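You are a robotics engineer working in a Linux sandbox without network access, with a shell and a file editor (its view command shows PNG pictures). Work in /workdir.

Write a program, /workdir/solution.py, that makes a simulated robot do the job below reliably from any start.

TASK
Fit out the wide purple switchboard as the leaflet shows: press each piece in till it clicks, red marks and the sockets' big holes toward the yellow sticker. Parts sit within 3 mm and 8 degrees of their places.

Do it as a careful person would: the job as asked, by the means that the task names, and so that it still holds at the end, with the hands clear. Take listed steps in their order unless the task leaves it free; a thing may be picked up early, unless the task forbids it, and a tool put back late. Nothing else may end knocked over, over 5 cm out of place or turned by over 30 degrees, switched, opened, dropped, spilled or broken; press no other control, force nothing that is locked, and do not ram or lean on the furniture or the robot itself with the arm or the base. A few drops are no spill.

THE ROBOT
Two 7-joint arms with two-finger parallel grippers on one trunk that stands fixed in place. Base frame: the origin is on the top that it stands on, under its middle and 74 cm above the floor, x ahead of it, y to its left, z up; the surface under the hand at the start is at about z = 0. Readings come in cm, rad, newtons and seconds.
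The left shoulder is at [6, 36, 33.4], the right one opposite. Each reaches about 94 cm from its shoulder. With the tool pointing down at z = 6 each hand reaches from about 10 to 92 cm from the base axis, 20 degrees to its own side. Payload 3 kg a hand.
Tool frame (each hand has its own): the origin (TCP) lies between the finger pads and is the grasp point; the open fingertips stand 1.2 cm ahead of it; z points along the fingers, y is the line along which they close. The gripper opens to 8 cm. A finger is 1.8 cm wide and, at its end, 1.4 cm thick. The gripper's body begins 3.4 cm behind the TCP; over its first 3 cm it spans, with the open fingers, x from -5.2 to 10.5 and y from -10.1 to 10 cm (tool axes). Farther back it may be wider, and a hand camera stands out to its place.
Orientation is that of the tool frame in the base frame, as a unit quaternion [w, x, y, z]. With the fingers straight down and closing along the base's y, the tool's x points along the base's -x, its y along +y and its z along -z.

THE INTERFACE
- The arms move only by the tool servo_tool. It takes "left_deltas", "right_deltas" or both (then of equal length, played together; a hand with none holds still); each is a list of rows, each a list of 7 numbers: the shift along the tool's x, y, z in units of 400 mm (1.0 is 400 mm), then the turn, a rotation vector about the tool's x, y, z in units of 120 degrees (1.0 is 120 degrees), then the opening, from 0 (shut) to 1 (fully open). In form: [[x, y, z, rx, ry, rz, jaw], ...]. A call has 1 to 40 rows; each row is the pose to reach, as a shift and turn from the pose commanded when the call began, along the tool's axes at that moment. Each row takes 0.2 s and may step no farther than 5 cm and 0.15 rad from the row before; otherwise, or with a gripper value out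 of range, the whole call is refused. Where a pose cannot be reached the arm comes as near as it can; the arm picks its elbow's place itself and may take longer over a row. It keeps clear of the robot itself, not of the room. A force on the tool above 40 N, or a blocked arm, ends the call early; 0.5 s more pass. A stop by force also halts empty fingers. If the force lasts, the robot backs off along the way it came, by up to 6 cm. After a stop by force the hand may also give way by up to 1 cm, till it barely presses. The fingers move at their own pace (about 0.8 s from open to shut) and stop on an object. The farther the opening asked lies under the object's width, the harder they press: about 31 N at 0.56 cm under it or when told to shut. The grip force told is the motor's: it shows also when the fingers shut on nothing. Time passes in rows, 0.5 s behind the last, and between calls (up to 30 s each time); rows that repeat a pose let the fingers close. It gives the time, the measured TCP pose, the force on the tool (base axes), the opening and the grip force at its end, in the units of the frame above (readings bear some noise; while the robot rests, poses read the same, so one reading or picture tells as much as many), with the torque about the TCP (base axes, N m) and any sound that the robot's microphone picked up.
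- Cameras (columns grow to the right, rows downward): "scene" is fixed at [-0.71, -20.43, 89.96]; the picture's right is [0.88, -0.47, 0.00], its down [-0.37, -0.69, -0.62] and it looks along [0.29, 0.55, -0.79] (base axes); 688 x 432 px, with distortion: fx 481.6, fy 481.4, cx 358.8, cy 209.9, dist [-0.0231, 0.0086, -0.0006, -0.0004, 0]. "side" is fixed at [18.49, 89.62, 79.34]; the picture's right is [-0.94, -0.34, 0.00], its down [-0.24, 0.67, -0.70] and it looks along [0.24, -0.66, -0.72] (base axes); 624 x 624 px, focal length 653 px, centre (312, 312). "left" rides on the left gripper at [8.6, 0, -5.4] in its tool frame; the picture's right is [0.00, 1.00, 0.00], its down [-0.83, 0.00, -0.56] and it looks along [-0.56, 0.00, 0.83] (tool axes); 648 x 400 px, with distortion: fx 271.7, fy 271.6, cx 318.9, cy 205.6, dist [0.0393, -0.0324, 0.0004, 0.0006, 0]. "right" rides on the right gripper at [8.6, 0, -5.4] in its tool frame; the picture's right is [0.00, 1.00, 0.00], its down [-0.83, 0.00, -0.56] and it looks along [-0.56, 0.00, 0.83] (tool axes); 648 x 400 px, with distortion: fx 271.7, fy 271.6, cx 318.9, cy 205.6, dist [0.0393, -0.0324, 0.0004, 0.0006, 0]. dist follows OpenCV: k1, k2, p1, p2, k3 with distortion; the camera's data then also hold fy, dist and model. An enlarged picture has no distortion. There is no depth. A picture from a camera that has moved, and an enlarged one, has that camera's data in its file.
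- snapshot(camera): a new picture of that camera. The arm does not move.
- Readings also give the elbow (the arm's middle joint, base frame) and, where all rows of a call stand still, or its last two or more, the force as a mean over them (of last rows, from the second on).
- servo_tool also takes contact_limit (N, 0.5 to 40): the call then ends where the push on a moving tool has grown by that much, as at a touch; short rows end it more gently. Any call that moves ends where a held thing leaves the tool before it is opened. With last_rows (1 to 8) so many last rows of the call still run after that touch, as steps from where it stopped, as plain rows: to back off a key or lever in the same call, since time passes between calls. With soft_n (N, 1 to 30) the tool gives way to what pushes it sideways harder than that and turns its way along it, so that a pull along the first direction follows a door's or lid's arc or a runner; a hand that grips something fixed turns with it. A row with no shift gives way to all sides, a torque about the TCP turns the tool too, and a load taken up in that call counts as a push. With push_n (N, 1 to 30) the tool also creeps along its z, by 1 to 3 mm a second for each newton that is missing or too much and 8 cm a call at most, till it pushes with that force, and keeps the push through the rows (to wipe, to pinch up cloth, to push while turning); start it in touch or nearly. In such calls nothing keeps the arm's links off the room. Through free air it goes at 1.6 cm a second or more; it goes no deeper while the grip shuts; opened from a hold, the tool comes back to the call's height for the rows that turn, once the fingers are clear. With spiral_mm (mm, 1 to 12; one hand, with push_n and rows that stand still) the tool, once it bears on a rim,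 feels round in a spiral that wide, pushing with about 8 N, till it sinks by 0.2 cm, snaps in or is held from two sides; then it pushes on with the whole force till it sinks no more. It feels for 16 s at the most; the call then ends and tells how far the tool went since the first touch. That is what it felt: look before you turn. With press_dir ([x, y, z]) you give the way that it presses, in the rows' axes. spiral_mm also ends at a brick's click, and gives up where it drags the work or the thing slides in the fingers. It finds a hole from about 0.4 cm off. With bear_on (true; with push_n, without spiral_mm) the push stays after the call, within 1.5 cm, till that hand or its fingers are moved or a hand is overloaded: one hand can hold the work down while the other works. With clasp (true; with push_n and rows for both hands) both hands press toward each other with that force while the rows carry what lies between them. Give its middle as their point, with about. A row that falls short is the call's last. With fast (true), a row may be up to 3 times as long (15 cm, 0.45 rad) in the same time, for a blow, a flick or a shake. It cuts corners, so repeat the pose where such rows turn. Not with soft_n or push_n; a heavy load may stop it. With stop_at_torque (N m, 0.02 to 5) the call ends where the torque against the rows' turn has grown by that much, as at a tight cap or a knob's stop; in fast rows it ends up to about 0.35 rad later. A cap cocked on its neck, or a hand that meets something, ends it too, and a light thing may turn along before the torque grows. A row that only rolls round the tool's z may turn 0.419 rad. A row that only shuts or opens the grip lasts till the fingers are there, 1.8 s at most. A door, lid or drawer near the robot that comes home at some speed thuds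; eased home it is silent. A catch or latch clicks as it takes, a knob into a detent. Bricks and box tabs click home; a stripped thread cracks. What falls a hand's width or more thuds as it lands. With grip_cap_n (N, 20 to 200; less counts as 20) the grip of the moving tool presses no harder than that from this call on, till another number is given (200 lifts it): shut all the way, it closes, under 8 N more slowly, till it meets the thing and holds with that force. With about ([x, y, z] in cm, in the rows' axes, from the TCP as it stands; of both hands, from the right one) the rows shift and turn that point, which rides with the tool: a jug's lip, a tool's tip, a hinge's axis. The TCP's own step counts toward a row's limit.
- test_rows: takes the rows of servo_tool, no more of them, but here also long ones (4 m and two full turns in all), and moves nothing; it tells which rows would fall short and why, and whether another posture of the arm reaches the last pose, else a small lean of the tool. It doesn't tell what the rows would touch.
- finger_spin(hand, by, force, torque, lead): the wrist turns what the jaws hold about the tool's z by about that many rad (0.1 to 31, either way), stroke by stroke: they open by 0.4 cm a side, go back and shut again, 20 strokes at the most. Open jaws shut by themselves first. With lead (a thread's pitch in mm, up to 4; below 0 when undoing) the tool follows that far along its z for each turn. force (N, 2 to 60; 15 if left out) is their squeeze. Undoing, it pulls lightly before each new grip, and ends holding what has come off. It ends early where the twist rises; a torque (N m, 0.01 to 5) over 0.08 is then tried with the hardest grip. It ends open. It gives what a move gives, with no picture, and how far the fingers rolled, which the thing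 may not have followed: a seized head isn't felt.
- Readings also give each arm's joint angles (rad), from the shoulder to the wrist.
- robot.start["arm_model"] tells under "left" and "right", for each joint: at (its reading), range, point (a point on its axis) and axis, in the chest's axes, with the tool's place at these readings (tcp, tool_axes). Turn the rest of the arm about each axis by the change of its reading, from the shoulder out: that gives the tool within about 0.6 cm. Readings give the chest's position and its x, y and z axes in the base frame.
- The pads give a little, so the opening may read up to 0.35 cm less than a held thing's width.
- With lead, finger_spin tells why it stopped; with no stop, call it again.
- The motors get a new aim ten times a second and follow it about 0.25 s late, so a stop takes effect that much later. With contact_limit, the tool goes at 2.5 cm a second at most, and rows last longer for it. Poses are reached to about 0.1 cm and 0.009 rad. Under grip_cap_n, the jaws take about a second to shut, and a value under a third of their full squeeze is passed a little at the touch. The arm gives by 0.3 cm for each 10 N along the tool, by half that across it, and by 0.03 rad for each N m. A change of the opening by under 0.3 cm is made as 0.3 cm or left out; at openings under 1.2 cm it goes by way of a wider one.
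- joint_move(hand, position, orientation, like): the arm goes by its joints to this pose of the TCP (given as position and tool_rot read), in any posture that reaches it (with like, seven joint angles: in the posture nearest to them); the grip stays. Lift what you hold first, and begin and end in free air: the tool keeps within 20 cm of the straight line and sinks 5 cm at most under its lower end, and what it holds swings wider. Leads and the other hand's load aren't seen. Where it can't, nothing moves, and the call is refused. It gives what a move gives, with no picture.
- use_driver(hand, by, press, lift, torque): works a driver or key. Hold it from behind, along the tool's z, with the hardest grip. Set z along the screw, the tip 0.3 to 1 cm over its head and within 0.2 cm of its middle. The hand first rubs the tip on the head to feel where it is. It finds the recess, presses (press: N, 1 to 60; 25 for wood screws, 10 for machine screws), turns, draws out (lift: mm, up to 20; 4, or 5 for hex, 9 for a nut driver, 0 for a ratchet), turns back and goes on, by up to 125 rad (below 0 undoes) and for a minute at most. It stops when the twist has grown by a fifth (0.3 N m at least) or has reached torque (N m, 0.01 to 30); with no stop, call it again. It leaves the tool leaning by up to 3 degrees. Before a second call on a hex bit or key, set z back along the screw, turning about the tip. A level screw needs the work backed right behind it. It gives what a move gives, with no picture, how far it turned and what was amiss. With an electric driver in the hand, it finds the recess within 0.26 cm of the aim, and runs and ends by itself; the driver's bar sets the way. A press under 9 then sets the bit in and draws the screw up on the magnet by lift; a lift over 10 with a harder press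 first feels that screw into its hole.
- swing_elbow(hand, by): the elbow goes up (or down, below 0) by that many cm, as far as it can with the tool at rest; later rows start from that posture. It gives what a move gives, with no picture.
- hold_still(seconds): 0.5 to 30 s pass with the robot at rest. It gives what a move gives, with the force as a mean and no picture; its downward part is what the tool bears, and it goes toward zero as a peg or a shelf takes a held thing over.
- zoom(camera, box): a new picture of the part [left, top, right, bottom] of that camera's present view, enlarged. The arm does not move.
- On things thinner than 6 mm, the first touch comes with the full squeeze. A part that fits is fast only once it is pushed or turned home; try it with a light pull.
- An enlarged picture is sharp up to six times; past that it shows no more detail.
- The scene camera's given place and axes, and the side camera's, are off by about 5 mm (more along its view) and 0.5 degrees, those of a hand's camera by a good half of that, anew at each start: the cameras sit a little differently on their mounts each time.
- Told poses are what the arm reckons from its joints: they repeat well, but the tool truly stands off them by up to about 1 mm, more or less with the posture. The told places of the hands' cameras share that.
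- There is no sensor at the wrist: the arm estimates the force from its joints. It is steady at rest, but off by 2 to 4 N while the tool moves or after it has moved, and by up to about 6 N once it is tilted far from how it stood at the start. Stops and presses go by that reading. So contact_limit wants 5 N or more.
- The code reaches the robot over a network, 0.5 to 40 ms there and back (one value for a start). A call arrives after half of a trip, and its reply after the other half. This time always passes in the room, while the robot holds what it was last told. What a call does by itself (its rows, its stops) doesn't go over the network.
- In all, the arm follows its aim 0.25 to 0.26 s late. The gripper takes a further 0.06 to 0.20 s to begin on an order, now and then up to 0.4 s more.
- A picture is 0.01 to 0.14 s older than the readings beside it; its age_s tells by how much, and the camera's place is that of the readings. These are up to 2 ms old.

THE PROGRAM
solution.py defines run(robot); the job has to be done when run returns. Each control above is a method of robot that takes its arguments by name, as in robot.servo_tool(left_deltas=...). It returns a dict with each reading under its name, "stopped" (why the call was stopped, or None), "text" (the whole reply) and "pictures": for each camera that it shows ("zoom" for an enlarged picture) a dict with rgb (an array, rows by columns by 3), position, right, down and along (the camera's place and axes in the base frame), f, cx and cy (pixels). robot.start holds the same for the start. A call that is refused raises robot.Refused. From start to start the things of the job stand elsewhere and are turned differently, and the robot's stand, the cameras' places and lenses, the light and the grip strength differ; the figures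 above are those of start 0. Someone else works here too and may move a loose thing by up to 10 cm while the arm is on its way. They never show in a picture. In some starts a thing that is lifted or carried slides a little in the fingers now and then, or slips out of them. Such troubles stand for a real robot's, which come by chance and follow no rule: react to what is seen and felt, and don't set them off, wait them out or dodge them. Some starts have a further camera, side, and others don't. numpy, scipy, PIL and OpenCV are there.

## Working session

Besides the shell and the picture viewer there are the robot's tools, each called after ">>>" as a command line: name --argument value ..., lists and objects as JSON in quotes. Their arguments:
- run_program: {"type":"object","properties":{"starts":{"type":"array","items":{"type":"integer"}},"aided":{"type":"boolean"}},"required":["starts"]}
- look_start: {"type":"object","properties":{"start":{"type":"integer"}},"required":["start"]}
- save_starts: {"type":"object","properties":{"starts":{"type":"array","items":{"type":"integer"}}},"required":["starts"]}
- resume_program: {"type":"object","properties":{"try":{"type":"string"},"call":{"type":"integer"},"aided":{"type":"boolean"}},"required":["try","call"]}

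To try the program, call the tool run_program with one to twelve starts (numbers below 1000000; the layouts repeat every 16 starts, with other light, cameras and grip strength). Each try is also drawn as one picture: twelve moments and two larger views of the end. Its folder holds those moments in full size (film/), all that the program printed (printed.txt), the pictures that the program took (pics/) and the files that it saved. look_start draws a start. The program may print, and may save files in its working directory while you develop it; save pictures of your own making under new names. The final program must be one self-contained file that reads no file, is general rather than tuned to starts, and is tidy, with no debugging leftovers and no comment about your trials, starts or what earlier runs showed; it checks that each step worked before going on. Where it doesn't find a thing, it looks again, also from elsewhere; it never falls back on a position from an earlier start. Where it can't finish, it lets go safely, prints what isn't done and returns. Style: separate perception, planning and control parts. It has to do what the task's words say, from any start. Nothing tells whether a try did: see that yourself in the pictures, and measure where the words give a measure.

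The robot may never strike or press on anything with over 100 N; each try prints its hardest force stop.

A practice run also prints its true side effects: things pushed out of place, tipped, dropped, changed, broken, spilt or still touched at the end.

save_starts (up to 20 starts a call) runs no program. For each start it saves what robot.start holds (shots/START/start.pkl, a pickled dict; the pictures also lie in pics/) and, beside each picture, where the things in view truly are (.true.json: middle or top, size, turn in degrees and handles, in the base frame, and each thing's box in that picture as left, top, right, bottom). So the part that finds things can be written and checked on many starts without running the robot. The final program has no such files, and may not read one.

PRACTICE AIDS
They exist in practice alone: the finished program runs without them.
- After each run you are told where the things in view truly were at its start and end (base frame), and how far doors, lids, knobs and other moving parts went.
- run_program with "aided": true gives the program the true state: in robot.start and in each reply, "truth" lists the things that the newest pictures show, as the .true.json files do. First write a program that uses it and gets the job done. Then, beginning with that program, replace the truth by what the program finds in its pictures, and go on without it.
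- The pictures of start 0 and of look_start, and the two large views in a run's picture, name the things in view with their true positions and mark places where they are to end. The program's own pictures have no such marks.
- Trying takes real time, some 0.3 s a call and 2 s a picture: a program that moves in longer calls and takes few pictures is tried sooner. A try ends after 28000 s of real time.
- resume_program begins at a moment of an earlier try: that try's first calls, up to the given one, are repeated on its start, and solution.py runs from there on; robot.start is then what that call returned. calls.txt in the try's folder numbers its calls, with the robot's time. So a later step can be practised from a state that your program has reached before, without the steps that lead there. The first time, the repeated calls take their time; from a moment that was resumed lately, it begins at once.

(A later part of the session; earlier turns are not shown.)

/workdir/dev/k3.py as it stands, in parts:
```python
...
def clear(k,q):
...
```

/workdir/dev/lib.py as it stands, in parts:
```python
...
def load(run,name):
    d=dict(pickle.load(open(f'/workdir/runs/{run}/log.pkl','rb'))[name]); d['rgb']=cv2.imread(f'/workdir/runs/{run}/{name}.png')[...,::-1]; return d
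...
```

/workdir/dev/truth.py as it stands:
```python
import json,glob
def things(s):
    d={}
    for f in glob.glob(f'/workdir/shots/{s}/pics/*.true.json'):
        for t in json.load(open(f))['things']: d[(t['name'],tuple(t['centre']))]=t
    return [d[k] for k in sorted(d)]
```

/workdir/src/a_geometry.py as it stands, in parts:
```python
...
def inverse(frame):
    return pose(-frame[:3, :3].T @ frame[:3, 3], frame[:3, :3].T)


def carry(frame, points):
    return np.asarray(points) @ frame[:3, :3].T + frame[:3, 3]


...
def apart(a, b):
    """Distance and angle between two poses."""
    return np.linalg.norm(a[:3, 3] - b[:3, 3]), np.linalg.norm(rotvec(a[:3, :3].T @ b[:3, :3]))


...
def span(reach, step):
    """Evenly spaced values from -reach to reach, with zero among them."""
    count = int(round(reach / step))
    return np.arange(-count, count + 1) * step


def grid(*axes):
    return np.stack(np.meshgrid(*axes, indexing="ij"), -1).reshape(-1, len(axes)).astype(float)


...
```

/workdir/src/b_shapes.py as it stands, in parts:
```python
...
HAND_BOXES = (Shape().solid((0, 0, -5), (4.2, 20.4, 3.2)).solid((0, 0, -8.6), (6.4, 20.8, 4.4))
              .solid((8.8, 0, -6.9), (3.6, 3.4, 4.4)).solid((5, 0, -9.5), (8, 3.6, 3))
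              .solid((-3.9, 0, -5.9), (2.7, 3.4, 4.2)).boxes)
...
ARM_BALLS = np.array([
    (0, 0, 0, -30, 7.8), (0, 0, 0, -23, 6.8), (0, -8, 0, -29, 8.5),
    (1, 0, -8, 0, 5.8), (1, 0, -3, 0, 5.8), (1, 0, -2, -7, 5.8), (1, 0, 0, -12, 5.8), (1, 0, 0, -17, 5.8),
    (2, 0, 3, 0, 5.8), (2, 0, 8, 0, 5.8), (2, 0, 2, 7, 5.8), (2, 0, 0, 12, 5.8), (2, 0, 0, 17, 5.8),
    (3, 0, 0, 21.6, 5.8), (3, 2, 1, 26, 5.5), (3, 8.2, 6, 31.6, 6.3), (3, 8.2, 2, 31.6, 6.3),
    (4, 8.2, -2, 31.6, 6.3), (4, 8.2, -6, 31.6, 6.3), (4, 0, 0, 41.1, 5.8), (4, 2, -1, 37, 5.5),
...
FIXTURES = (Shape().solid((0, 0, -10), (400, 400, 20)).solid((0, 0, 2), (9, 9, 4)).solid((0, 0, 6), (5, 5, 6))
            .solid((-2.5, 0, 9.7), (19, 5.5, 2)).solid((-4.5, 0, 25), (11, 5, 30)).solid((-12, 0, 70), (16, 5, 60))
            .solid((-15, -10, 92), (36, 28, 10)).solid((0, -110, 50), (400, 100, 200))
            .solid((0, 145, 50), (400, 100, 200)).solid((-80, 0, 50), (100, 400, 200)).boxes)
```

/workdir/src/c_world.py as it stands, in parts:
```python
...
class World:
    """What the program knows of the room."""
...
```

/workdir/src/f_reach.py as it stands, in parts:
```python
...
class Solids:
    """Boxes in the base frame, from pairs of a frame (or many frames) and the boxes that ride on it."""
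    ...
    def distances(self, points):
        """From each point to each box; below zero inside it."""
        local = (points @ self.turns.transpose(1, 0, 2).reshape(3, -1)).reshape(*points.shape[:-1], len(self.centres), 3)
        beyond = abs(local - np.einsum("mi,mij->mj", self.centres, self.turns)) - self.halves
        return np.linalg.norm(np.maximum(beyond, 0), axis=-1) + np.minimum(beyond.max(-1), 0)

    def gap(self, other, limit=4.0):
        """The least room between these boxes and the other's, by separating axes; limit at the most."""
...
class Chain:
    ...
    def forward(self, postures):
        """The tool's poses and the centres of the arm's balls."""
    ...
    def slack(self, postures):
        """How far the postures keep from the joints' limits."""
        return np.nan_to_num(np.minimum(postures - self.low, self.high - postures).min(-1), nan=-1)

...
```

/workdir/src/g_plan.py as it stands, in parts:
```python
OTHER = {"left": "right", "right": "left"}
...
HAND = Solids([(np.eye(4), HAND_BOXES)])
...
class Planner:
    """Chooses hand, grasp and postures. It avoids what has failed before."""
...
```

```bash
cd /workdir/dev; cat > t25.py <<'EOF'
from lib import *
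link,radius=ARM_BALLS[:,0].astype(int),ARM_BALLS[:,4]
for run in ('018_start0','018_start3'):
    out,st=pickle.load(open(f'../runs/{run}/clear.pkl','rb')); P=Planner(st,World())
    for o in out:
        ch=P.chains[o['name']]; (T,),(B,)=ch.forward(o['q']); _,(Bo,)=P.chains[OTHER[o['name']]].forward(o['other'])
        why=re.search(r'\(row \d+: (.*?);',o['text'])[1][:34]
        those=B if o['name']=='left' else Bo
        mine=np.flatnonzero(link>4 if o['name']=='left' else link>2); th=np.flatnonzero(link<3 if o['name']=='left' else link>=0)
        D=cdist(B[mine],those[th])-radius[mine,None]-radius[th]; i,j=np.unravel_index(D.argmin(),D.shape)
        H=HAND.distances(carry(inverse(T),those[th]))-radius[th,None]; k,l=np.unravel_index(H.argmin(),H.shape)
        F=Solids([(np.eye(4),FIXTURES[1:7])]); fg=(F.distances(B[link>2]).min(-1)-radius[link>2]).min(); fh=Solids([(T,HAND_BOXES)]).gap(F,20)
        print(o['name'][0],why[-14:],f"{o['ok']:d} short {apart(o['tool'],o['goal'])[0]:.1f} arm {D.min():5.1f} ({mine[i]},{th[j]}) hand {H.min():5.1f} (b{l},{th[k]}) fix {fg:.0f} {fh:.0f} slack {ch.slack(o['q']):.2f}",np.round(T[:3,3]))
EOF
python3 t25.py | sort -k1,1 -k2,3
```

```text
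l 1 is at the sh 1 short 1.3 arm  -5.1 (24,3) hand   5.2 (b0,1) fix 3 20 slack 0.00 [26. 27.  9.]
l 1 is at the sh 1 short 1.4 arm  -4.1 (24,3) hand   5.3 (b1,5) fix 8 20 slack -0.00 [27. 41. 14.]
l 1 is at the sh 1 short 1.4 arm  -4.5 (24,3) hand   6.9 (b1,5) fix 3 20 slack 0.00 [27. 25. 11.]
l 1 is at the sh 1 short 1.4 arm  -6.5 (24,9) hand   8.3 (b0,1) fix 8 20 slack 0.00 [28. 48.  9.]
l 1 is at the sh 1 short 1.5 arm  -6.2 (24,3) hand   8.3 (b2,1) fix 4 20 slack 0.00 [31. 41.  9.]
l 1 is at the sh 1 short 1.5 arm  -6.2 (24,3) hand  10.2 (b1,5) fix 8 20 slack 0.00 [30. 45.  9.]
l 1 is at the sh 1 short 1.5 arm  -6.2 (24,3) hand  10.8 (b1,1) fix 11 20 slack 0.00 [28. 48.  9.]
l 1 is at the sh 1 short 1.6 arm   2.4 (24,4) hand  11.1 (b1,6) fix 21 20 slack 0.00 [33. 48. 14.]
l 1 is at the sh 1 short 1.6 arm  -5.6 (24,3) hand   6.7 (b1,3) fix -0 20 slack 0.00 [31. 29. 14.]
l 1 is at the sh 1 short 1.6 arm  -5.6 (24,3) hand   6.8 (b1,3) fix 11 8 slack 0.00 [20. 14. 14.]
l 1 is at the sh 1 short 1.6 arm  -5.7 (24,3) hand   9.3 (b2,5) fix 7 12 slack 0.00 [24. 17. 11.]
l 1 is at the sh 1 short 1.6 arm  -5.8 (24,3) hand   6.8 (b1,3) fix 1 20 slack 0.00 [30. 25. 14.]
l 1 is at the sh 1 short 1.6 arm  -5.8 (24,3) hand   6.9 (b1,3) fix 10 8 slack 0.00 [20. 14. 14.]
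l 1 is at the sh 1 short 1.6 arm  -5.8 (24,3) hand   7.9 (b3,3) fix 10 7 slack 0.00 [18. 13. 14.]
l 1 is at the sh 1 short 1.6 arm  -5.8 (24,3) hand   8.8 (b1,5) fix 5 16 slack 0.00 [27. 21. 11.]
l 1 is at the sh 1 short 1.6 arm  -6.0 (24,3) hand   8.5 (b0,1) fix 6 20 slack 0.00 [31. 42.  9.]
l 1 is at the sh 1 short 1.6 arm  -6.0 (24,3) hand   8.5 (b1,5) fix 8 9 slack 0.00 [23. 16. 11.]
l 1 is at the sh 1 short 1.7 arm  -3.7 (24,3) hand   9.7 (b1,5) fix -2 20 slack 0.00 [33. 37. 14.]
l 1 is at the sh 1 short 1.7 arm  -5.6 (24,3) hand   6.9 (b1,3) fix 3 20 slack 0.00 [29. 48. 14.]
l 1 is at the sh 1 short 1.7 arm  -5.7 (24,3) hand   7.0 (b1,3) fix -1 20 slack 0.00 [31. 45. 14.]
l 1 is at the sh 1 short 1.7 arm  -5.7 (24,3) hand   8.1 (b3,3) fix 0 20 slack 0.00 [31. 28. 14.]
l 1 is at the sh 1 short 1.7 arm  -6.1 (24,3) hand   9.1 (b1,5) fix 3 20 slack 0.00 [33. 29. 14.]
l 1 is at the sh 1 short 1.8 arm  -4.5 (24,3) hand   9.1 (b3,3) fix -1 20 slack 0.00 [32. 31. 14.]
l 1 is at the sh 1 short 1.8 arm  -6.4 (24,3) hand   8.2 (b2,1) fix 9 7 slack 0.00 [20. 15.  9.]
l 1 is at the sh 1 short 1.9 arm  -6.0 (24,3) hand   8.4 (b1,5) fix 7 20 slack 0.00 [28. 50. 11.]
l 1 is at the sh 1 short 1.9 arm  -6.2 (24,3) hand   8.1 (b1,3) fix 1 20 slack 0.00 [30. 47. 14.]
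l 1 is at the sh 1 short 1.9 arm  -6.2 (24,3) hand  10.3 (b1,3) fix 4 20 slack 0.00 [29. 48. 11.]
l 1 is at the sh 1 short 1.9 arm  -6.3 (24,3) hand   6.6 (b1,3) fix 0 20 slack 0.00 [30. 46. 14.]
l 1 is at the sh 1 short 1.9 arm  -6.3 (24,3) hand   8.3 (b1,5) fix 9 13 slack -0.00 [21. 15. 11.]
l 1 is at the sh 1 short 1.9 arm  -6.3 (24,3) hand   9.5 (b1,3) fix -3 20 slack 0.00 [31. 43. 11.]
l 1 is at the sh 1 short 1.9 arm  -6.3 (24,3) hand  14.0 (b1,5) fix 9 20 slack 0.00 [26. 53. 11.]
l 1 is at the sh 1 short 1.9 arm  -6.3 (24,9) hand   8.4 (b0,1) fix -3 20 slack 0.00 [31. 41.  9.]
l 1 is at the sh 1 short 1.9 arm  -6.4 (24,3) hand   8.4 (b0,1) fix 1 20 slack 0.00 [30. 45.  9.]
l 1 is at the sh 1 short 1.9 arm  -6.4 (24,3) hand  11.6 (b1,5) fix 9 9 slack 0.00 [21. 15. 11.]
l 1 is at the sh 1 short 2.0 arm  -5.6 (24,3) hand   6.9 (b1,3) fix -1 20 slack 0.00 [32. 31. 14.]
l 1 is at the sh 1 short 2.0 arm  -5.7 (24,3) hand   8.9 (b1,3) fix -1 20 slack 0.00 [32. 33. 11.]
l 1 is at the sh 1 short 2.0 arm  -6.0 (24,3) hand   6.7 (b1,3) fix 6 18 slack 0.00 [25. 18. 14.]
l 1 is at the sh 1 short 2.0 arm  -6.4 (24,9) hand   4.6 (b0,1) fix 2 14 slack 0.00 [18. 19.  9.]
l d (1 is at the 0 short 4.6 arm  -2.1 (24,3) hand   6.9 (b0,1) fix -0 20 slack 0.02 [26. 37.  9.]
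l d (1 is at the 1 short 1.4 arm   3.5 (25,3) hand  12.2 (b4,3) fix 13 11 slack 0.00 [20. 13. 20.]
l d (1 is at the 1 short 1.4 arm  -5.8 (24,3) hand   6.2 (b1,5) fix 8 16 slack 0.00 [27. 27. 14.]
l d (1 is at the 1 short 1.4 arm  -6.0 (24,3) hand   8.2 (b1,5) fix 3 20 slack 0.00 [31. 31. 14.]
l d (1 is at the 1 short 1.5 arm   3.4 (28,4) hand   4.0 (b2,6) fix 24 17 slack -0.00 [23. 20. 20.]
l d (1 is at the 1 short 1.6 arm   1.1 (24,3) hand  16.0 (b4,1) fix 16 13 slack 0.00 [26. 17.  9.]
l d (1 is at the 1 short 1.9 arm   1.2 (28,8) hand   9.6 (b4,1) fix 23 20 slack 0.00 [30. 38. 11.]
l d (1 is at the 1 short 1.9 arm  -3.0 (24,3) hand   4.6 (b1,3) fix 11 13 slack 0.00 [19. 16. 20.]
l d (1 is at the 1 short 1.9 arm  -6.4 (24,3) hand   6.5 (b1,3) fix 8 5 slack 0.00 [15. 12. 14.]
l d (1 is at the 1 short 2.3 arm   3.0 (27,9) hand   2.3 (b1,9) fix 38 20 slack 0.00 [18. 41. 20.]
l d (1 is at the 1 short 2.3 arm  -2.8 (24,3) hand   3.3 (b1,3) fix 8 14 slack 0.00 [22. 17. 20.]
l he robot's bod 1 short 1.3 arm   0.7 (28,9) hand   5.9 (b1,7) fix 7 20 slack 0.15 [30. 40.  9.]
l he robot's bod 1 short 1.5 arm  -0.1 (28,3) hand   8.8 (b1,7) fix 25 20 slack 0.00 [25. 51.  9.]
l he robot's bod 1 short 1.6 arm   0.2 (28,9) hand   5.2 (b2,7) fix 15 13 slack 0.00 [24. 19. 14.]
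l he robot's bod 1 short 1.6 arm   4.0 (27,9) hand   6.4 (b0,1) fix 5 11 slack 0.00 [16. 18. 11.]
l he robot's bod 1 short 1.6 arm  -0.5 (24,3) hand   1.9 (b2,5) fix -2 20 slack 0.00 [22. 37. 14.]
l he robot's bod 1 short 1.8 arm   3.8 (27,9) hand   4.5 (b1,9) fix 26 18 slack 0.00 [26. 20. 20.]
l he robot's bod 1 short 1.8 arm   5.0 (27,3) hand  14.2 (b1,3) fix 19 10 slack 0.08 [25. 12.  9.]
l he robot's bod 1 short 1.8 arm  -1.5 (24,3) hand   2.9 (b2,3) fix -1 20 slack 0.00 [23. 29. 14.]
l he robot's bod 1 short 1.9 arm   0.1 (28,9) hand  10.0 (b1,6) fix 23 20 slack 0.03 [30. 28. 14.]
l he robot's bod 1 short 1.9 arm   0.3 (28,3) hand  12.6 (b4,1) fix 14 17 slack 0.07 [29. 22. 11.]
l he robot's bod 1 short 1.9 arm   1.0 (28,9) hand   7.1 (b2,1) fix 25 20 slack 0.01 [31. 31.  9.]
l he robot's bod 1 short 1.9 arm   3.5 (27,9) hand   7.0 (b0,1) fix 34 20 slack 0.00 [24. 43.  9.]
l he robot's bod 1 short 2.0 arm   0.2 (28,3) hand   9.7 (b2,1) fix 9 11 slack 0.12 [26. 14. 11.]
l he robot's bod 1 short 2.0 arm   3.7 (27,9) hand  11.8 (b1,9) fix 33 20 slack 0.01 [34. 40. 11.]
l he robot's bod 1 short 2.0 arm   3.9 (27,9) hand  16.8 (b4,1) fix 25 17 slack 0.03 [29. 19.  9.]
l he robot's bod 1 short 2.0 arm  -5.9 (24,3) hand   8.5 (b1,5) fix -2 20 slack 0.00 [32. 37. 11.]
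l he robot's bod 1 short 2.1 arm   0.2 (28,9) hand   8.0 (b1,6) fix 22 20 slack 0.02 [29. 23. 14.]
l he robot's bod 1 short 2.1 arm   4.0 (27,3) hand   6.9 (b0,1) fix 17 13 slack 0.02 [22. 24.  9.]
l he robot's bod 1 short 2.2 arm   1.6 (24,3) hand   0.3 (b2,3) fix 8 11 slack 0.00 [12. 23. 20.]
l he robot's bod 1 short 2.2 arm   3.8 (27,9) hand   9.7 (b1,9) fix 42 20 slack 0.00 [32. 38. 20.]
l he robot's bod 1 short 2.3 arm   3.7 (27,9) hand   4.4 (b2,9) fix 38 20 slack 0.00 [24. 44. 14.]
r  the other arm 1 short 1.3 arm   2.8 (29,3) hand  -0.6 (b1,5) fix 1 16 slack 0.52 [20. 25. 20.]
r  the other arm 1 short 1.3 arm   3.9 (28,3) hand   0.5 (b1,5) fix 7 20 slack 0.67 [23. 32. 14.]
r  the other arm 1 short 1.3 arm   4.6 (26,8) hand   0.7 (b1,6) fix 9 18 slack 1.08 [17. 24. 14.]
r  the other arm 1 short 1.5 arm   0.0 (28,3) hand   4.8 (b1,7) fix 3 12 slack 1.09 [22. 23.  9.]
r  the other arm 1 short 1.5 arm   0.3 (24,3) hand   7.7 (b1,1) fix 1 20 slack 0.03 [28. 31.  9.]
r  the other arm 1 short 1.5 arm   0.7 (28,3) hand   2.6 (b1,6) fix 4 20 slack 1.08 [26. 30. 14.]
r  the other arm 1 short 1.5 arm   1.0 (26,3) hand   3.5 (b1,6) fix 9 20 slack 1.03 [24. 30. 11.]
r  the other arm 1 short 1.5 arm   1.4 (26,3) hand   0.3 (b2,6) fix 13 20 slack 0.54 [21. 31. 14.]
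r  the other arm 1 short 1.5 arm   4.3 (28,9) hand   0.6 (b1,6) fix 11 16 slack 1.12 [14. 21. 14.]
r  the other arm 1 short 1.5 arm   5.9 (30,8) hand   0.1 (b1,5) fix -2 8 slack 0.52 [ 9. 20. 20.]
r  the other arm 1 short 1.6 arm   0.5 (28,4) hand   9.0 (b4,1) fix 5 20 slack 1.03 [28. 27. 11.]
r  the other arm 1 short 1.6 arm   0.8 (26,3) hand   3.7 (b2,1) fix 5 20 slack 0.80 [26. 34.  9.]
r  the other arm 1 short 1.6 arm   4.1 (30,4) hand   0.3 (b1,8) fix 1 12 slack 0.32 [11. 22. 20.]
r  the other arm 1 short 1.6 arm   6.6 (29,3) hand   0.4 (b1,6) fix 9 20 slack 0.66 [22. 32. 14.]
r  the other arm 1 short 1.7 arm   2.8 (26,8) hand  -0.0 (b2,6) fix 7 13 slack 0.30 [10. 24. 11.]
r  the other arm 1 short 1.9 arm   1.3 (26,3) hand   1.5 (b2,6) fix 13 20 slack 0.23 [23. 31. 14.]
r  the other arm 1 short 1.9 arm   1.5 (26,3) hand   1.6 (b4,6) fix 15 20 slack 0.51 [18. 32. 14.]
r  the other arm 1 short 1.9 arm   1.6 (26,3) hand   2.1 (b1,6) fix 10 19 slack 1.05 [18. 29. 14.]
r  the other arm 1 short 1.9 arm   1.7 (26,3) hand   0.1 (b1,6) fix 17 20 slack 0.53 [22. 34. 14.]
r  the other arm 1 short 1.9 arm   2.5 (26,3) hand   3.4 (b4,6) fix 8 18 slack 1.14 [17. 31. 14.]
r  the other arm 1 short 1.9 arm   2.8 (26,3) hand   1.5 (b1,5) fix 10 20 slack 0.68 [23. 30. 20.]
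r  the other arm 1 short 1.9 arm  -0.1 (24,3) hand   7.9 (b1,1) fix -0 20 slack 0.01 [30. 34.  9.]
r  the other arm 1 short 2.0 arm   1.1 (26,3) hand   1.6 (b4,7) fix 10 18 slack 0.97 [18. 30. 11.]
r  the other arm 1 short 2.0 arm   1.1 (26,3) hand   3.6 (b1,6) fix 6 20 slack 1.05 [25. 30. 11.]
r  the other arm 1 short 2.0 arm   1.2 (26,3) hand   1.5 (b2,6) fix 12 20 slack 0.22 [24. 32. 14.]
r  the other arm 1 short 2.0 arm   1.4 (26,3) hand   0.9 (b1,6) fix 11 20 slack 1.02 [20. 30. 14.]
r  the other arm 1 short 2.0 arm   1.5 (26,3) hand   1.6 (b1,6) fix 8 17 slack 1.14 [18. 28. 14.]
r  the other arm 1 short 2.0 arm   2.3 (26,3) hand   1.6 (b1,9) fix 17 20 slack 0.25 [20. 35. 20.]
r  the other arm 1 short 2.0 arm   3.0 (26,3) hand  -0.3 (b1,5) fix 15 20 slack 0.62 [22. 32. 20.]
r  the other arm 1 short 2.0 arm   3.2 (26,3) hand   0.6 (b1,6) fix 7 15 slack 1.10 [19. 25. 14.]
r  the other arm 1 short 2.1 arm   1.6 (29,8) hand   1.0 (b4,6) fix 6 15 slack 1.15 [14. 27. 14.]
r  the other arm 1 short 2.1 arm   6.4 (29,4) hand   0.6 (b2,6) fix 7 10 slack 0.44 [14. 21. 14.]
r  the other arm 1 short 2.2 arm   4.4 (29,4) hand   0.9 (b1,6) fix -3 9 slack 0.62 [10. 21. 14.]
r he robot's bod 1 short 1.3 arm   4.1 (26,3) hand   3.2 (b1,7) fix 12 20 slack 1.03 [23. 28.  9.]
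r he robot's bod 1 short 1.4 arm   3.6 (29,4) hand   0.1 (b1,5) fix -3 9 slack 0.64 [10. 22. 14.]
r he robot's bod 1 short 1.4 arm   3.7 (29,4) hand   0.3 (b1,5) fix -4 9 slack 0.56 [10. 22. 14.]
r he robot's bod 1 short 1.4 arm   5.1 (26,8) hand   1.1 (b0,7) fix 12 20 slack 0.97 [18. 26. 14.]
r he robot's bod 1 short 1.4 arm   5.5 (26,4) hand   1.3 (b2,7) fix -3 8 slack 0.73 [ 9. 23.  9.]
r he robot's bod 1 short 1.4 arm   7.2 (28,4) hand   3.1 (b1,7) fix -1 5 slack 0.47 [11. 19.  9.]
r he robot's bod 1 short 1.4 arm   8.7 (28,4) hand   3.5 (b1,7) fix 5 6 slack 0.86 [14. 18.  9.]
r he robot's bod 1 short 1.4 arm   9.0 (26,4) hand   5.5 (b0,7) fix 8 9 slack 0.83 [10. 22. 14.]
r he robot's bod 1 short 1.5 arm   1.8 (26,3) hand   1.6 (b2,7) fix 4 13 slack 0.36 [13. 25.  9.]
r he robot's bod 1 short 1.5 arm   3.8 (26,3) hand   3.0 (b4,7) fix 15 20 slack 0.93 [17. 31. 11.]
r he robot's bod 1 short 1.5 arm   6.5 (26,3) hand   2.7 (b1,6) fix 4 10 slack 0.97 [16. 22. 11.]
r he robot's bod 1 short 1.5 arm  10.8 (30,6) hand   2.9 (b0,1) fix 9 6 slack 0.78 [11. 19.  9.]
r he robot's bod 1 short 1.6 arm   5.1 (26,3) hand   3.8 (b1,6) fix 13 20 slack 0.68 [25. 28. 11.]
r he robot's bod 1 short 1.6 arm  11.0 (30,6) hand   3.1 (b0,1) fix 12 7 slack 0.96 [13. 20.  9.]
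r he robot's bod 1 short 1.7 arm   1.9 (29,4) hand   1.3 (b4,6) fix -4 12 slack 0.61 [10. 24. 14.]
r he robot's bod 1 short 1.8 arm   4.7 (26,3) hand   3.8 (b4,1) fix -3 8 slack 0.69 [11. 21.  9.]
r he robot's bod 1 short 1.8 arm   6.1 (28,8) hand   3.4 (b2,1) fix 12 16 slack 0.62 [19. 26.  9.]
r he robot's bod 1 short 1.8 arm  11.0 (30,6) hand   3.7 (b0,1) fix 9 7 slack 0.48 [11. 19. 11.]
r he robot's bod 1 short 1.9 arm   0.9 (26,3) hand   4.1 (b4,1) fix 14 20 slack 0.77 [22. 33.  9.]
r he robot's bod 1 short 1.9 arm   1.3 (26,3) hand   2.4 (b0,7) fix 10 20 slack 0.72 [21. 32. 14.]
r he robot's bod 1 short 1.9 arm   6.7 (26,3) hand   3.5 (b0,1) fix 8 20 slack 0.61 [27. 34.  9.]
r he robot's bod 1 short 1.9 arm   6.7 (26,4) hand   4.2 (b0,1) fix 8 9 slack 0.94 [12. 22.  9.]
r he robot's bod 1 short 1.9 arm   8.6 (30,5) hand   2.3 (b0,7) fix -3 12 slack 0.40 [11. 21. 14.]
r he robot's bod 1 short 1.9 arm   9.9 (28,4) hand   3.9 (b2,1) fix 7 8 slack 0.56 [16. 18.  9.]
r he robot's bod 1 short 2.0 arm   8.6 (26,4) hand   3.8 (b0,1) fix 12 11 slack 1.02 [14. 23.  9.]
r he robot's bod 1 short 2.0 arm  12.2 (28,3) hand   8.3 (b1,1) fix -2 4 slack 0.14 [16. 12.  9.]
r he robot's bod 1 short 2.1 arm   1.1 (26,3) hand   3.2 (b1,6) fix 15 20 slack 0.79 [22. 33. 11.]
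r he robot's bod 1 short 2.1 arm   5.1 (28,4) hand   3.9 (b4,1) fix 8 14 slack 1.09 [18. 26.  9.]
r he robot's bod 1 short 2.1 arm   8.3 (30,6) hand   3.5 (b4,1) fix 8 11 slack 0.83 [12. 26.  9.]
r he robot's bod 1 short 2.2 arm   2.4 (26,3) hand   3.7 (b0,1) fix 9 15 slack 0.60 [23. 30. 11.]
r he robot's bod 1 short 2.3 arm   8.0 (26,3) hand   3.9 (b1,6) fix -1 8 slack 0.64 [14. 17. 11.]
```

```bash
cd /workdir/dev; cat > t26.py <<'EOF'
from lib import *
from scipy.optimize import least_squares
link,radius=ARM_BALLS[:,0].astype(int),ARM_BALLS[:,4]
data=[]
for run in ('018_start0','018_start3'):
    out,st=pickle.load(open(f'../runs/{run}/clear.pkl','rb')); P=Planner(st,World())
    for o in out:
        why=re.search(r'\(row \d+: (.*?);',o['text'])[1]
        ch=P.chains[o['name']]; (T,),(B,)=ch.forward(o['q']); _,(Bo,)=P.chains[OTHER[o['name']]].forward(o['other'])
        data.append((o['name'],'body' if 'body' in why else 'arm' if 'other arm' in why else 'lim',T,B,Bo,o['q'],P.chains['left'].shoulder))
# right hand vs. left foot: vertical cylinder / box
pts=np.concatenate([b[0]+b[1]*grid(span(1,.25),span(1,.25),span(1,.5)) for b in HAND_BOXES])
D=[d for d in data if d[0]=='right' and d[1]=='body']
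def gaps(p,d,kind):
    _,_,T,B,Bo,q,S=d
    Pts=np.r_[carry(T,pts),B[link>2]]-S*(1,1,0); R=np.r_[0*pts[:,0],radius[link>2]]
    if kind=='cyl':
        a=np.hypot(Pts[:,0]-p[0],Pts[:,1]-p[1])-p[2]; b=Pts[:,2]-p[3]
        g=np.hypot(np.maximum(a,0),np.maximum(b,0))+np.minimum(np.maximum(a,b),0)
    elif kind=='box':
        e=np.c_[Pts[:,0]-p[0],-Pts[:,1]-p[1],Pts[:,2]-p[3]]; g=np.linalg.norm(np.maximum(e,0),axis=1)+np.minimum(e.max(1),0)
    elif kind=='ball':
        g=np.linalg.norm(Pts-(p[0],p[1],p[3]),axis=1)
    return (g-R).min()-p[4]
for kind,p0 in (('cyl',[0,0,7,14,3]),('box',[7,7,0,14,3]),('ball',[0,0,0,10,10])):
    r=least_squares(lambda p:[gaps(p,d,kind) for d in D],p0,loss='soft_l1',f_scale=.5); print(kind,r.x,np.round(np.sort(r.fun),1))
for d in data:
    if d[0]=='left' and d[1]=='body':
        B=d[3]; G=cdist(B[21:],B[:13])-radius[21:,None]-radius[:13]; print(np.round(d[5],2),np.round(G.min(1),1),G.argmin(1))
EOF
python3 t26.py
```

```text
cyl [-0.521  0.437  1.046 10.701 10.06 ] [-0.8 -0.6 -0.5 -0.5 -0.3 -0.3 -0.3 -0.3 -0.2 -0.2 -0.1 -0.1 -0.1 -0.  -0.  -0.  -0.   0.   0.1  0.1  0.1  0.1  0.2  0.2  0.2  0.3  0.3  0.5  0.6  3.   4.5]
box [ 0.264  0.382 21.836 10.722 10.018] [-0.9 -0.6 -0.6 -0.4 -0.4 -0.3 -0.3 -0.3 -0.3 -0.2 -0.2 -0.1 -0.1 -0.1 -0.1 -0.   0.1  0.1  0.1  0.1  0.2  0.2  0.2  0.2  0.2  0.4  0.5  0.6  0.6  3.   4.6]
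ball [-0.375  0.245 -2.199 10.396 10.92 ] [-0.8 -0.6 -0.5 -0.4 -0.3 -0.3 -0.3 -0.2 -0.2 -0.2 -0.2 -0.1 -0.  -0.  -0.  -0.   0.   0.   0.1  0.1  0.1  0.1  0.1  0.2  0.2  0.3  0.3  0.5  0.6  3.   4.5]
[ 0.63 -0.18 -0.4   3.03  2.34  0.26 -2.83] [6.6 5.1 5.4 5.7 6.9 6.5 8.7 1.  4.9 9.3] [12 11 10  4  8  8  9  9  9  6]
[-0.22 -0.39  1.45  2.92  2.59  0.22 -2.02] [8.2 6.3 4.4 3.3 4.  4.  6.1 0.2 3.8 9. ] [12  3  3  3  3  3  3  3  3  3]
[-0.18 -0.29  1.04  2.97  2.74  0.19  0.77] [7.4 6.1 4.  2.8 3.7 3.5 6.  0.3 3.6 8.7] [12  3  3  3  3  3  3  3  3  3]
[ 0.78 -1.26 -1.09  3.03 -1.06  1.31 -3.1 ] [ 6.5  9.3 11.2 11.2  7.3 10.1  3.8 12.4 10.6  9.8] [12  9  9  9  9  9  9  9  9  9]
[-1.04 -0.18  0.39  3.03 -2.58  0.25 -0.18] [ 6.5 10.6 12.3 12.2  9.8 11.5  8.7 -0.1  4.   7.7] [12 11  3  3  3  3  3  3  5  5]
[ 2.17 -0.5  -1.06  3.03 -0.98  1.09 -0.07] [ 6.5  9.2 11.  11.   7.2  9.9  4.  12.9 11.5 11.2] [12  9  9  9  9  9  9  9  9  9]
[-0.85 -1.07  1.26  3.03  1.08  1.61 -0.23] [ 6.5  3.7  0.6 -1.5  0.2 -0.2  3.1 11.   8.9  7.8] [12  3  3  3  3  3  3  3  3  3]
[ 0.69 -0.41 -1.13  3.03 -0.92  0.47  1.27] [ 6.6  8.9 10.6 10.6  6.8  9.5  3.7 12.  12.2 13.8] [12  9  9  9  9  9  9  9  9  9]
[ 1.5  -1.25 -1.09  3.03 -1.06  1.29  1.58] [ 6.5  9.2 11.1 11.2  7.2 10.   3.8 12.3 10.6  9.9] [12  9  9  9  9  9  9  9  9  9]
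[ 0.72 -0.82 -1.1   3.03 -1.    1.4   0.04] [ 6.5  9.1 10.9 10.9  7.   9.8  3.7 12.3 10.2  9.1] [12  9  9  9  9  9  9  9  9  9]
[ 1.66 -0.23 -1.28  3.   -0.84  0.3  -2.92] [ 6.9  8.9 10.7 10.7  7.   9.6  3.9 11.5 12.2 14.3] [12  9  9  9  9  9  9  9  9  9]
[-1.06  0.23  1.71  2.95 -0.81  0.32 -3.51] [ 7.7 10.  12.  12.1  8.3 11.1  5.  12.5 13.1 15.2] [12  3  3  3  3  3  3  3  3  3]
[ 0.36 -1.51  1.22  3.03  0.78  1.83 -1.02] [ 6.5  4.7  2.9  1.6  1.6  2.   3.2 10.8  7.6  4.9] [12  3  3  3  3  3  3  3  3  3]
[-1.28  0.36  1.99  3.02 -0.89  0.95 -3.13] [ 6.8  9.1 10.8 10.8  7.1  9.7  4.  13.  11.9 11.9] [12  3  3  3  3  3  3  3  3  3]
[ 0.8  -0.39 -1.16  3.03 -0.86  0.96  0.08] [ 6.5  8.6 10.2 10.1  6.4  9.1  3.5 12.6 11.5 11.5] [12  9  9  9  9  9  9  9  9  9]
[-1.04 -1.11  1.32  3.03  0.93  1.56 -0.64] [ 6.5  3.9  1.2 -0.5  0.5  0.4  2.9 11.2  8.9  7.6] [12  3  3  3  3  3  3  3  3  3]
[ 1.05 -0.41 -0.26  3.04  2.69  0.01 -2.9 ] [6.5 6.4 8.2 7.9 8.6 8.3 9.5 0.2 3.  7.6] [12 11 10  4  8  4  8  9  9  9]
[-1.02 -1.03  1.51  3.03  1.44  1.04 -2.05] [ 6.5  2.5 -2.1 -5.9 -1.4 -2.8  2.6  8.9  9.2 11.1] [12  3  3  3  3  3  3  3  3  3]
[ 1.51 -0.64 -1.    3.01  1.99 -0.21 -2.76] [6.8 3.7 2.  0.3 2.  1.3 4.9 0.2 1.9 5.9] [12 10  9  9  9  9  9  9  9  9]
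[ 0.79 -0.4  -0.42  3.    2.6  -0.01  0.22] [6.9 6.5 7.8 8.5 8.6 8.8 9.2 0.1 2.7 7.4] [12 11 10  4  8  8  9  9  9  9]
[ 1.71  0.55 -1.04  2.89  2.43 -0.07 -0.69] [8.6 7.7 7.1 6.4 6.8 6.9 8.4 0.7 3.1 7.4] [12 10  9  9  9  9  9  9  9  9]
```

```bash
cd /workdir; grep -l "slipped" runs/*/debug.txt; for f in $(grep -l "slipped" runs/*/debug.txt); do echo "== $f"; grep -E -B4 "SETBACK a part slipped" $f | cut -c1-210; done; grep -h "hold \[" runs/016*/debug.txt | awk -F'moved' '{print $2}' | tr -d '[]' | awk '{d=sqrt($1*$1+$3*$3); if (d>0.35) print}' | head -20
```

```text
runs/016_start4/debug.txt
runs/016_start6/debug.txt
runs/016_start7/debug.txt
== runs/016_start4/debug.txt
[ 292 t 553.0 r  653]       joint r 0  [ 33.35 -14.95  13.98] F [0.3 0.7 1. ] o 2.64  
[ 293 t 557.3 r  657]       servo r 19 {'contact_limit': 12} [ 33.31 -15.05   5.17] F [-0.6  0.   2.1] o 2.64  
[ 294 t 559.1 r  658]       servo r 11 {'contact_limit': 7} [ 33.32 -14.93   3.76] F [-1.9  0.9  1.2] o 0.0 stopped in row 6 (right hand): the held thing left the tool; the commanded pose is now the measured on
[ 295 t 561.6 r  660]       hold_ r 0  [ 33.33 -14.93   3.77] F [-1.7  0.9  1.2] o 0.0  
[ 295 t 561.6 r  660] !!!!!! SETBACK a part slipped out of the right hand
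== runs/016_start6/debug.txt
[ 392 t 779.4 r  881]       servo r 1  [26.92  3.07  2.22] F [-1.3 -0.1  0.2] o 5.74  
[ 393 t 781.1 r  882]       servo r 6  [26.92  2.88 13.95] F [-1.4  0.  -1. ] o 5.74  
[ 394 t 782.5 r  883]       joint r 0  [29.88  8.53 14.98] F [-2.2  0.7 -0.6] o 0.0 stopped (right hand): the held thing left the tool; the commanded pose is now the measured one thud
[ 395 t 785.0 r  884]       hold_ r 0  [29.9   8.55 14.97] F [-1.6 -0.9 -0.3] o 0.0  
[ 395 t 785.0 r  884] !!!!!! SETBACK a part slipped out of the right hand
== runs/016_start7/debug.txt
[  56 t 103.4 r  142] sight_held hold [-0.06 -0.01  2.23] moved [-0.06 -0.01  0.11] turn [ 0.4   0.35 -0.06] (0.1s)
[  56 t 103.4 r  142] board_near [34.7  13.45  4.99] y-90.9 t0.0 sup 0.97 n 364 (0.1s)
[  57 t 106.3 r  145]       servo l 9 {'contact_limit': 12} [37.74 11.62 10.22] F [ 0.3 -1.5  0.1] o 1.64 stopped in row 9 (left hand): the held thing left the tool; the commanded pose is now the measured one 
[  58 t 108.8 r  146]       hold_ r 0  [ 47.18 -42.56  70.91] F [-0.7  1.3  0.3] o 6.01  
[  58 t 108.8 r  146] !!!!!! SETBACK a part slipped out of the left hand
[  59 t 109.2 r  147]       servo l 3  [37.75 11.6  10.7 ] F [-1.6 -1.3 -1.7] o 0.0 stopped in row 1 (left hand): the held thing left the tool; the commanded pose is now the measured one 
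[  60 t 111.7 r  148]       hold_ r 0  [ 47.18 -42.56  70.91] F [-1.8  0.7  0.8] o 6.01  
[  60 t 111.7 r  148] !!!!!! SETBACK a part slipped out of the left hand
--
[ 719 t1270.0 r 1497]       servo l 11 {'contact_limit': 12} [27.04 -9.12  2.05] F [-1.5 -1.9 -1.3] o 3.85  
[ 720 t1271.1 r 1497]       servo l 1  [27.04 -9.12  2.05] F [-1.3 -1.8 -1.3] o 2.5  
[ 721 t1272.7 r 1499]       servo l 6  [27.   -9.17 12.9 ] F [-0.6 -1.7 -1.6] o 0.0 stopped in row 5 (left hand): the held thing left the tool; the commanded pose is now the measured one 
[ 722 t1275.2 r 1500]       hold_ r 0  [ 47.08 -42.56  70.98] F [-0.3  0.8  1.7] o 6.35  
[ 722 t1275.2 r 1500] !!!!!! SETBACK a part slipped out of the left hand
 -0.06 -0.    0.5  turn  0.01  0.22 -0.07 (0.1s)
 -0.07 -0.01  0.48 turn  0.07  0.77 -0.14 (0.1s)
 -0.01  0.    0.37 turn  0.03  1.26 -0.01 (0.1s)
 -0.17  0.    0.35 turn  0.16  2.91 -0.08 (0.1s)
 -0.19 -0.    0.39 turn -0.05  0.94 -0.03 (0.1s)
 -0.03 -0.    0.4  turn -0.04 -1.61 -0.09 (0.1s)
 -0.03 -0.    0.39 turn 0.06 1.3  2.48 (0.1s)
```

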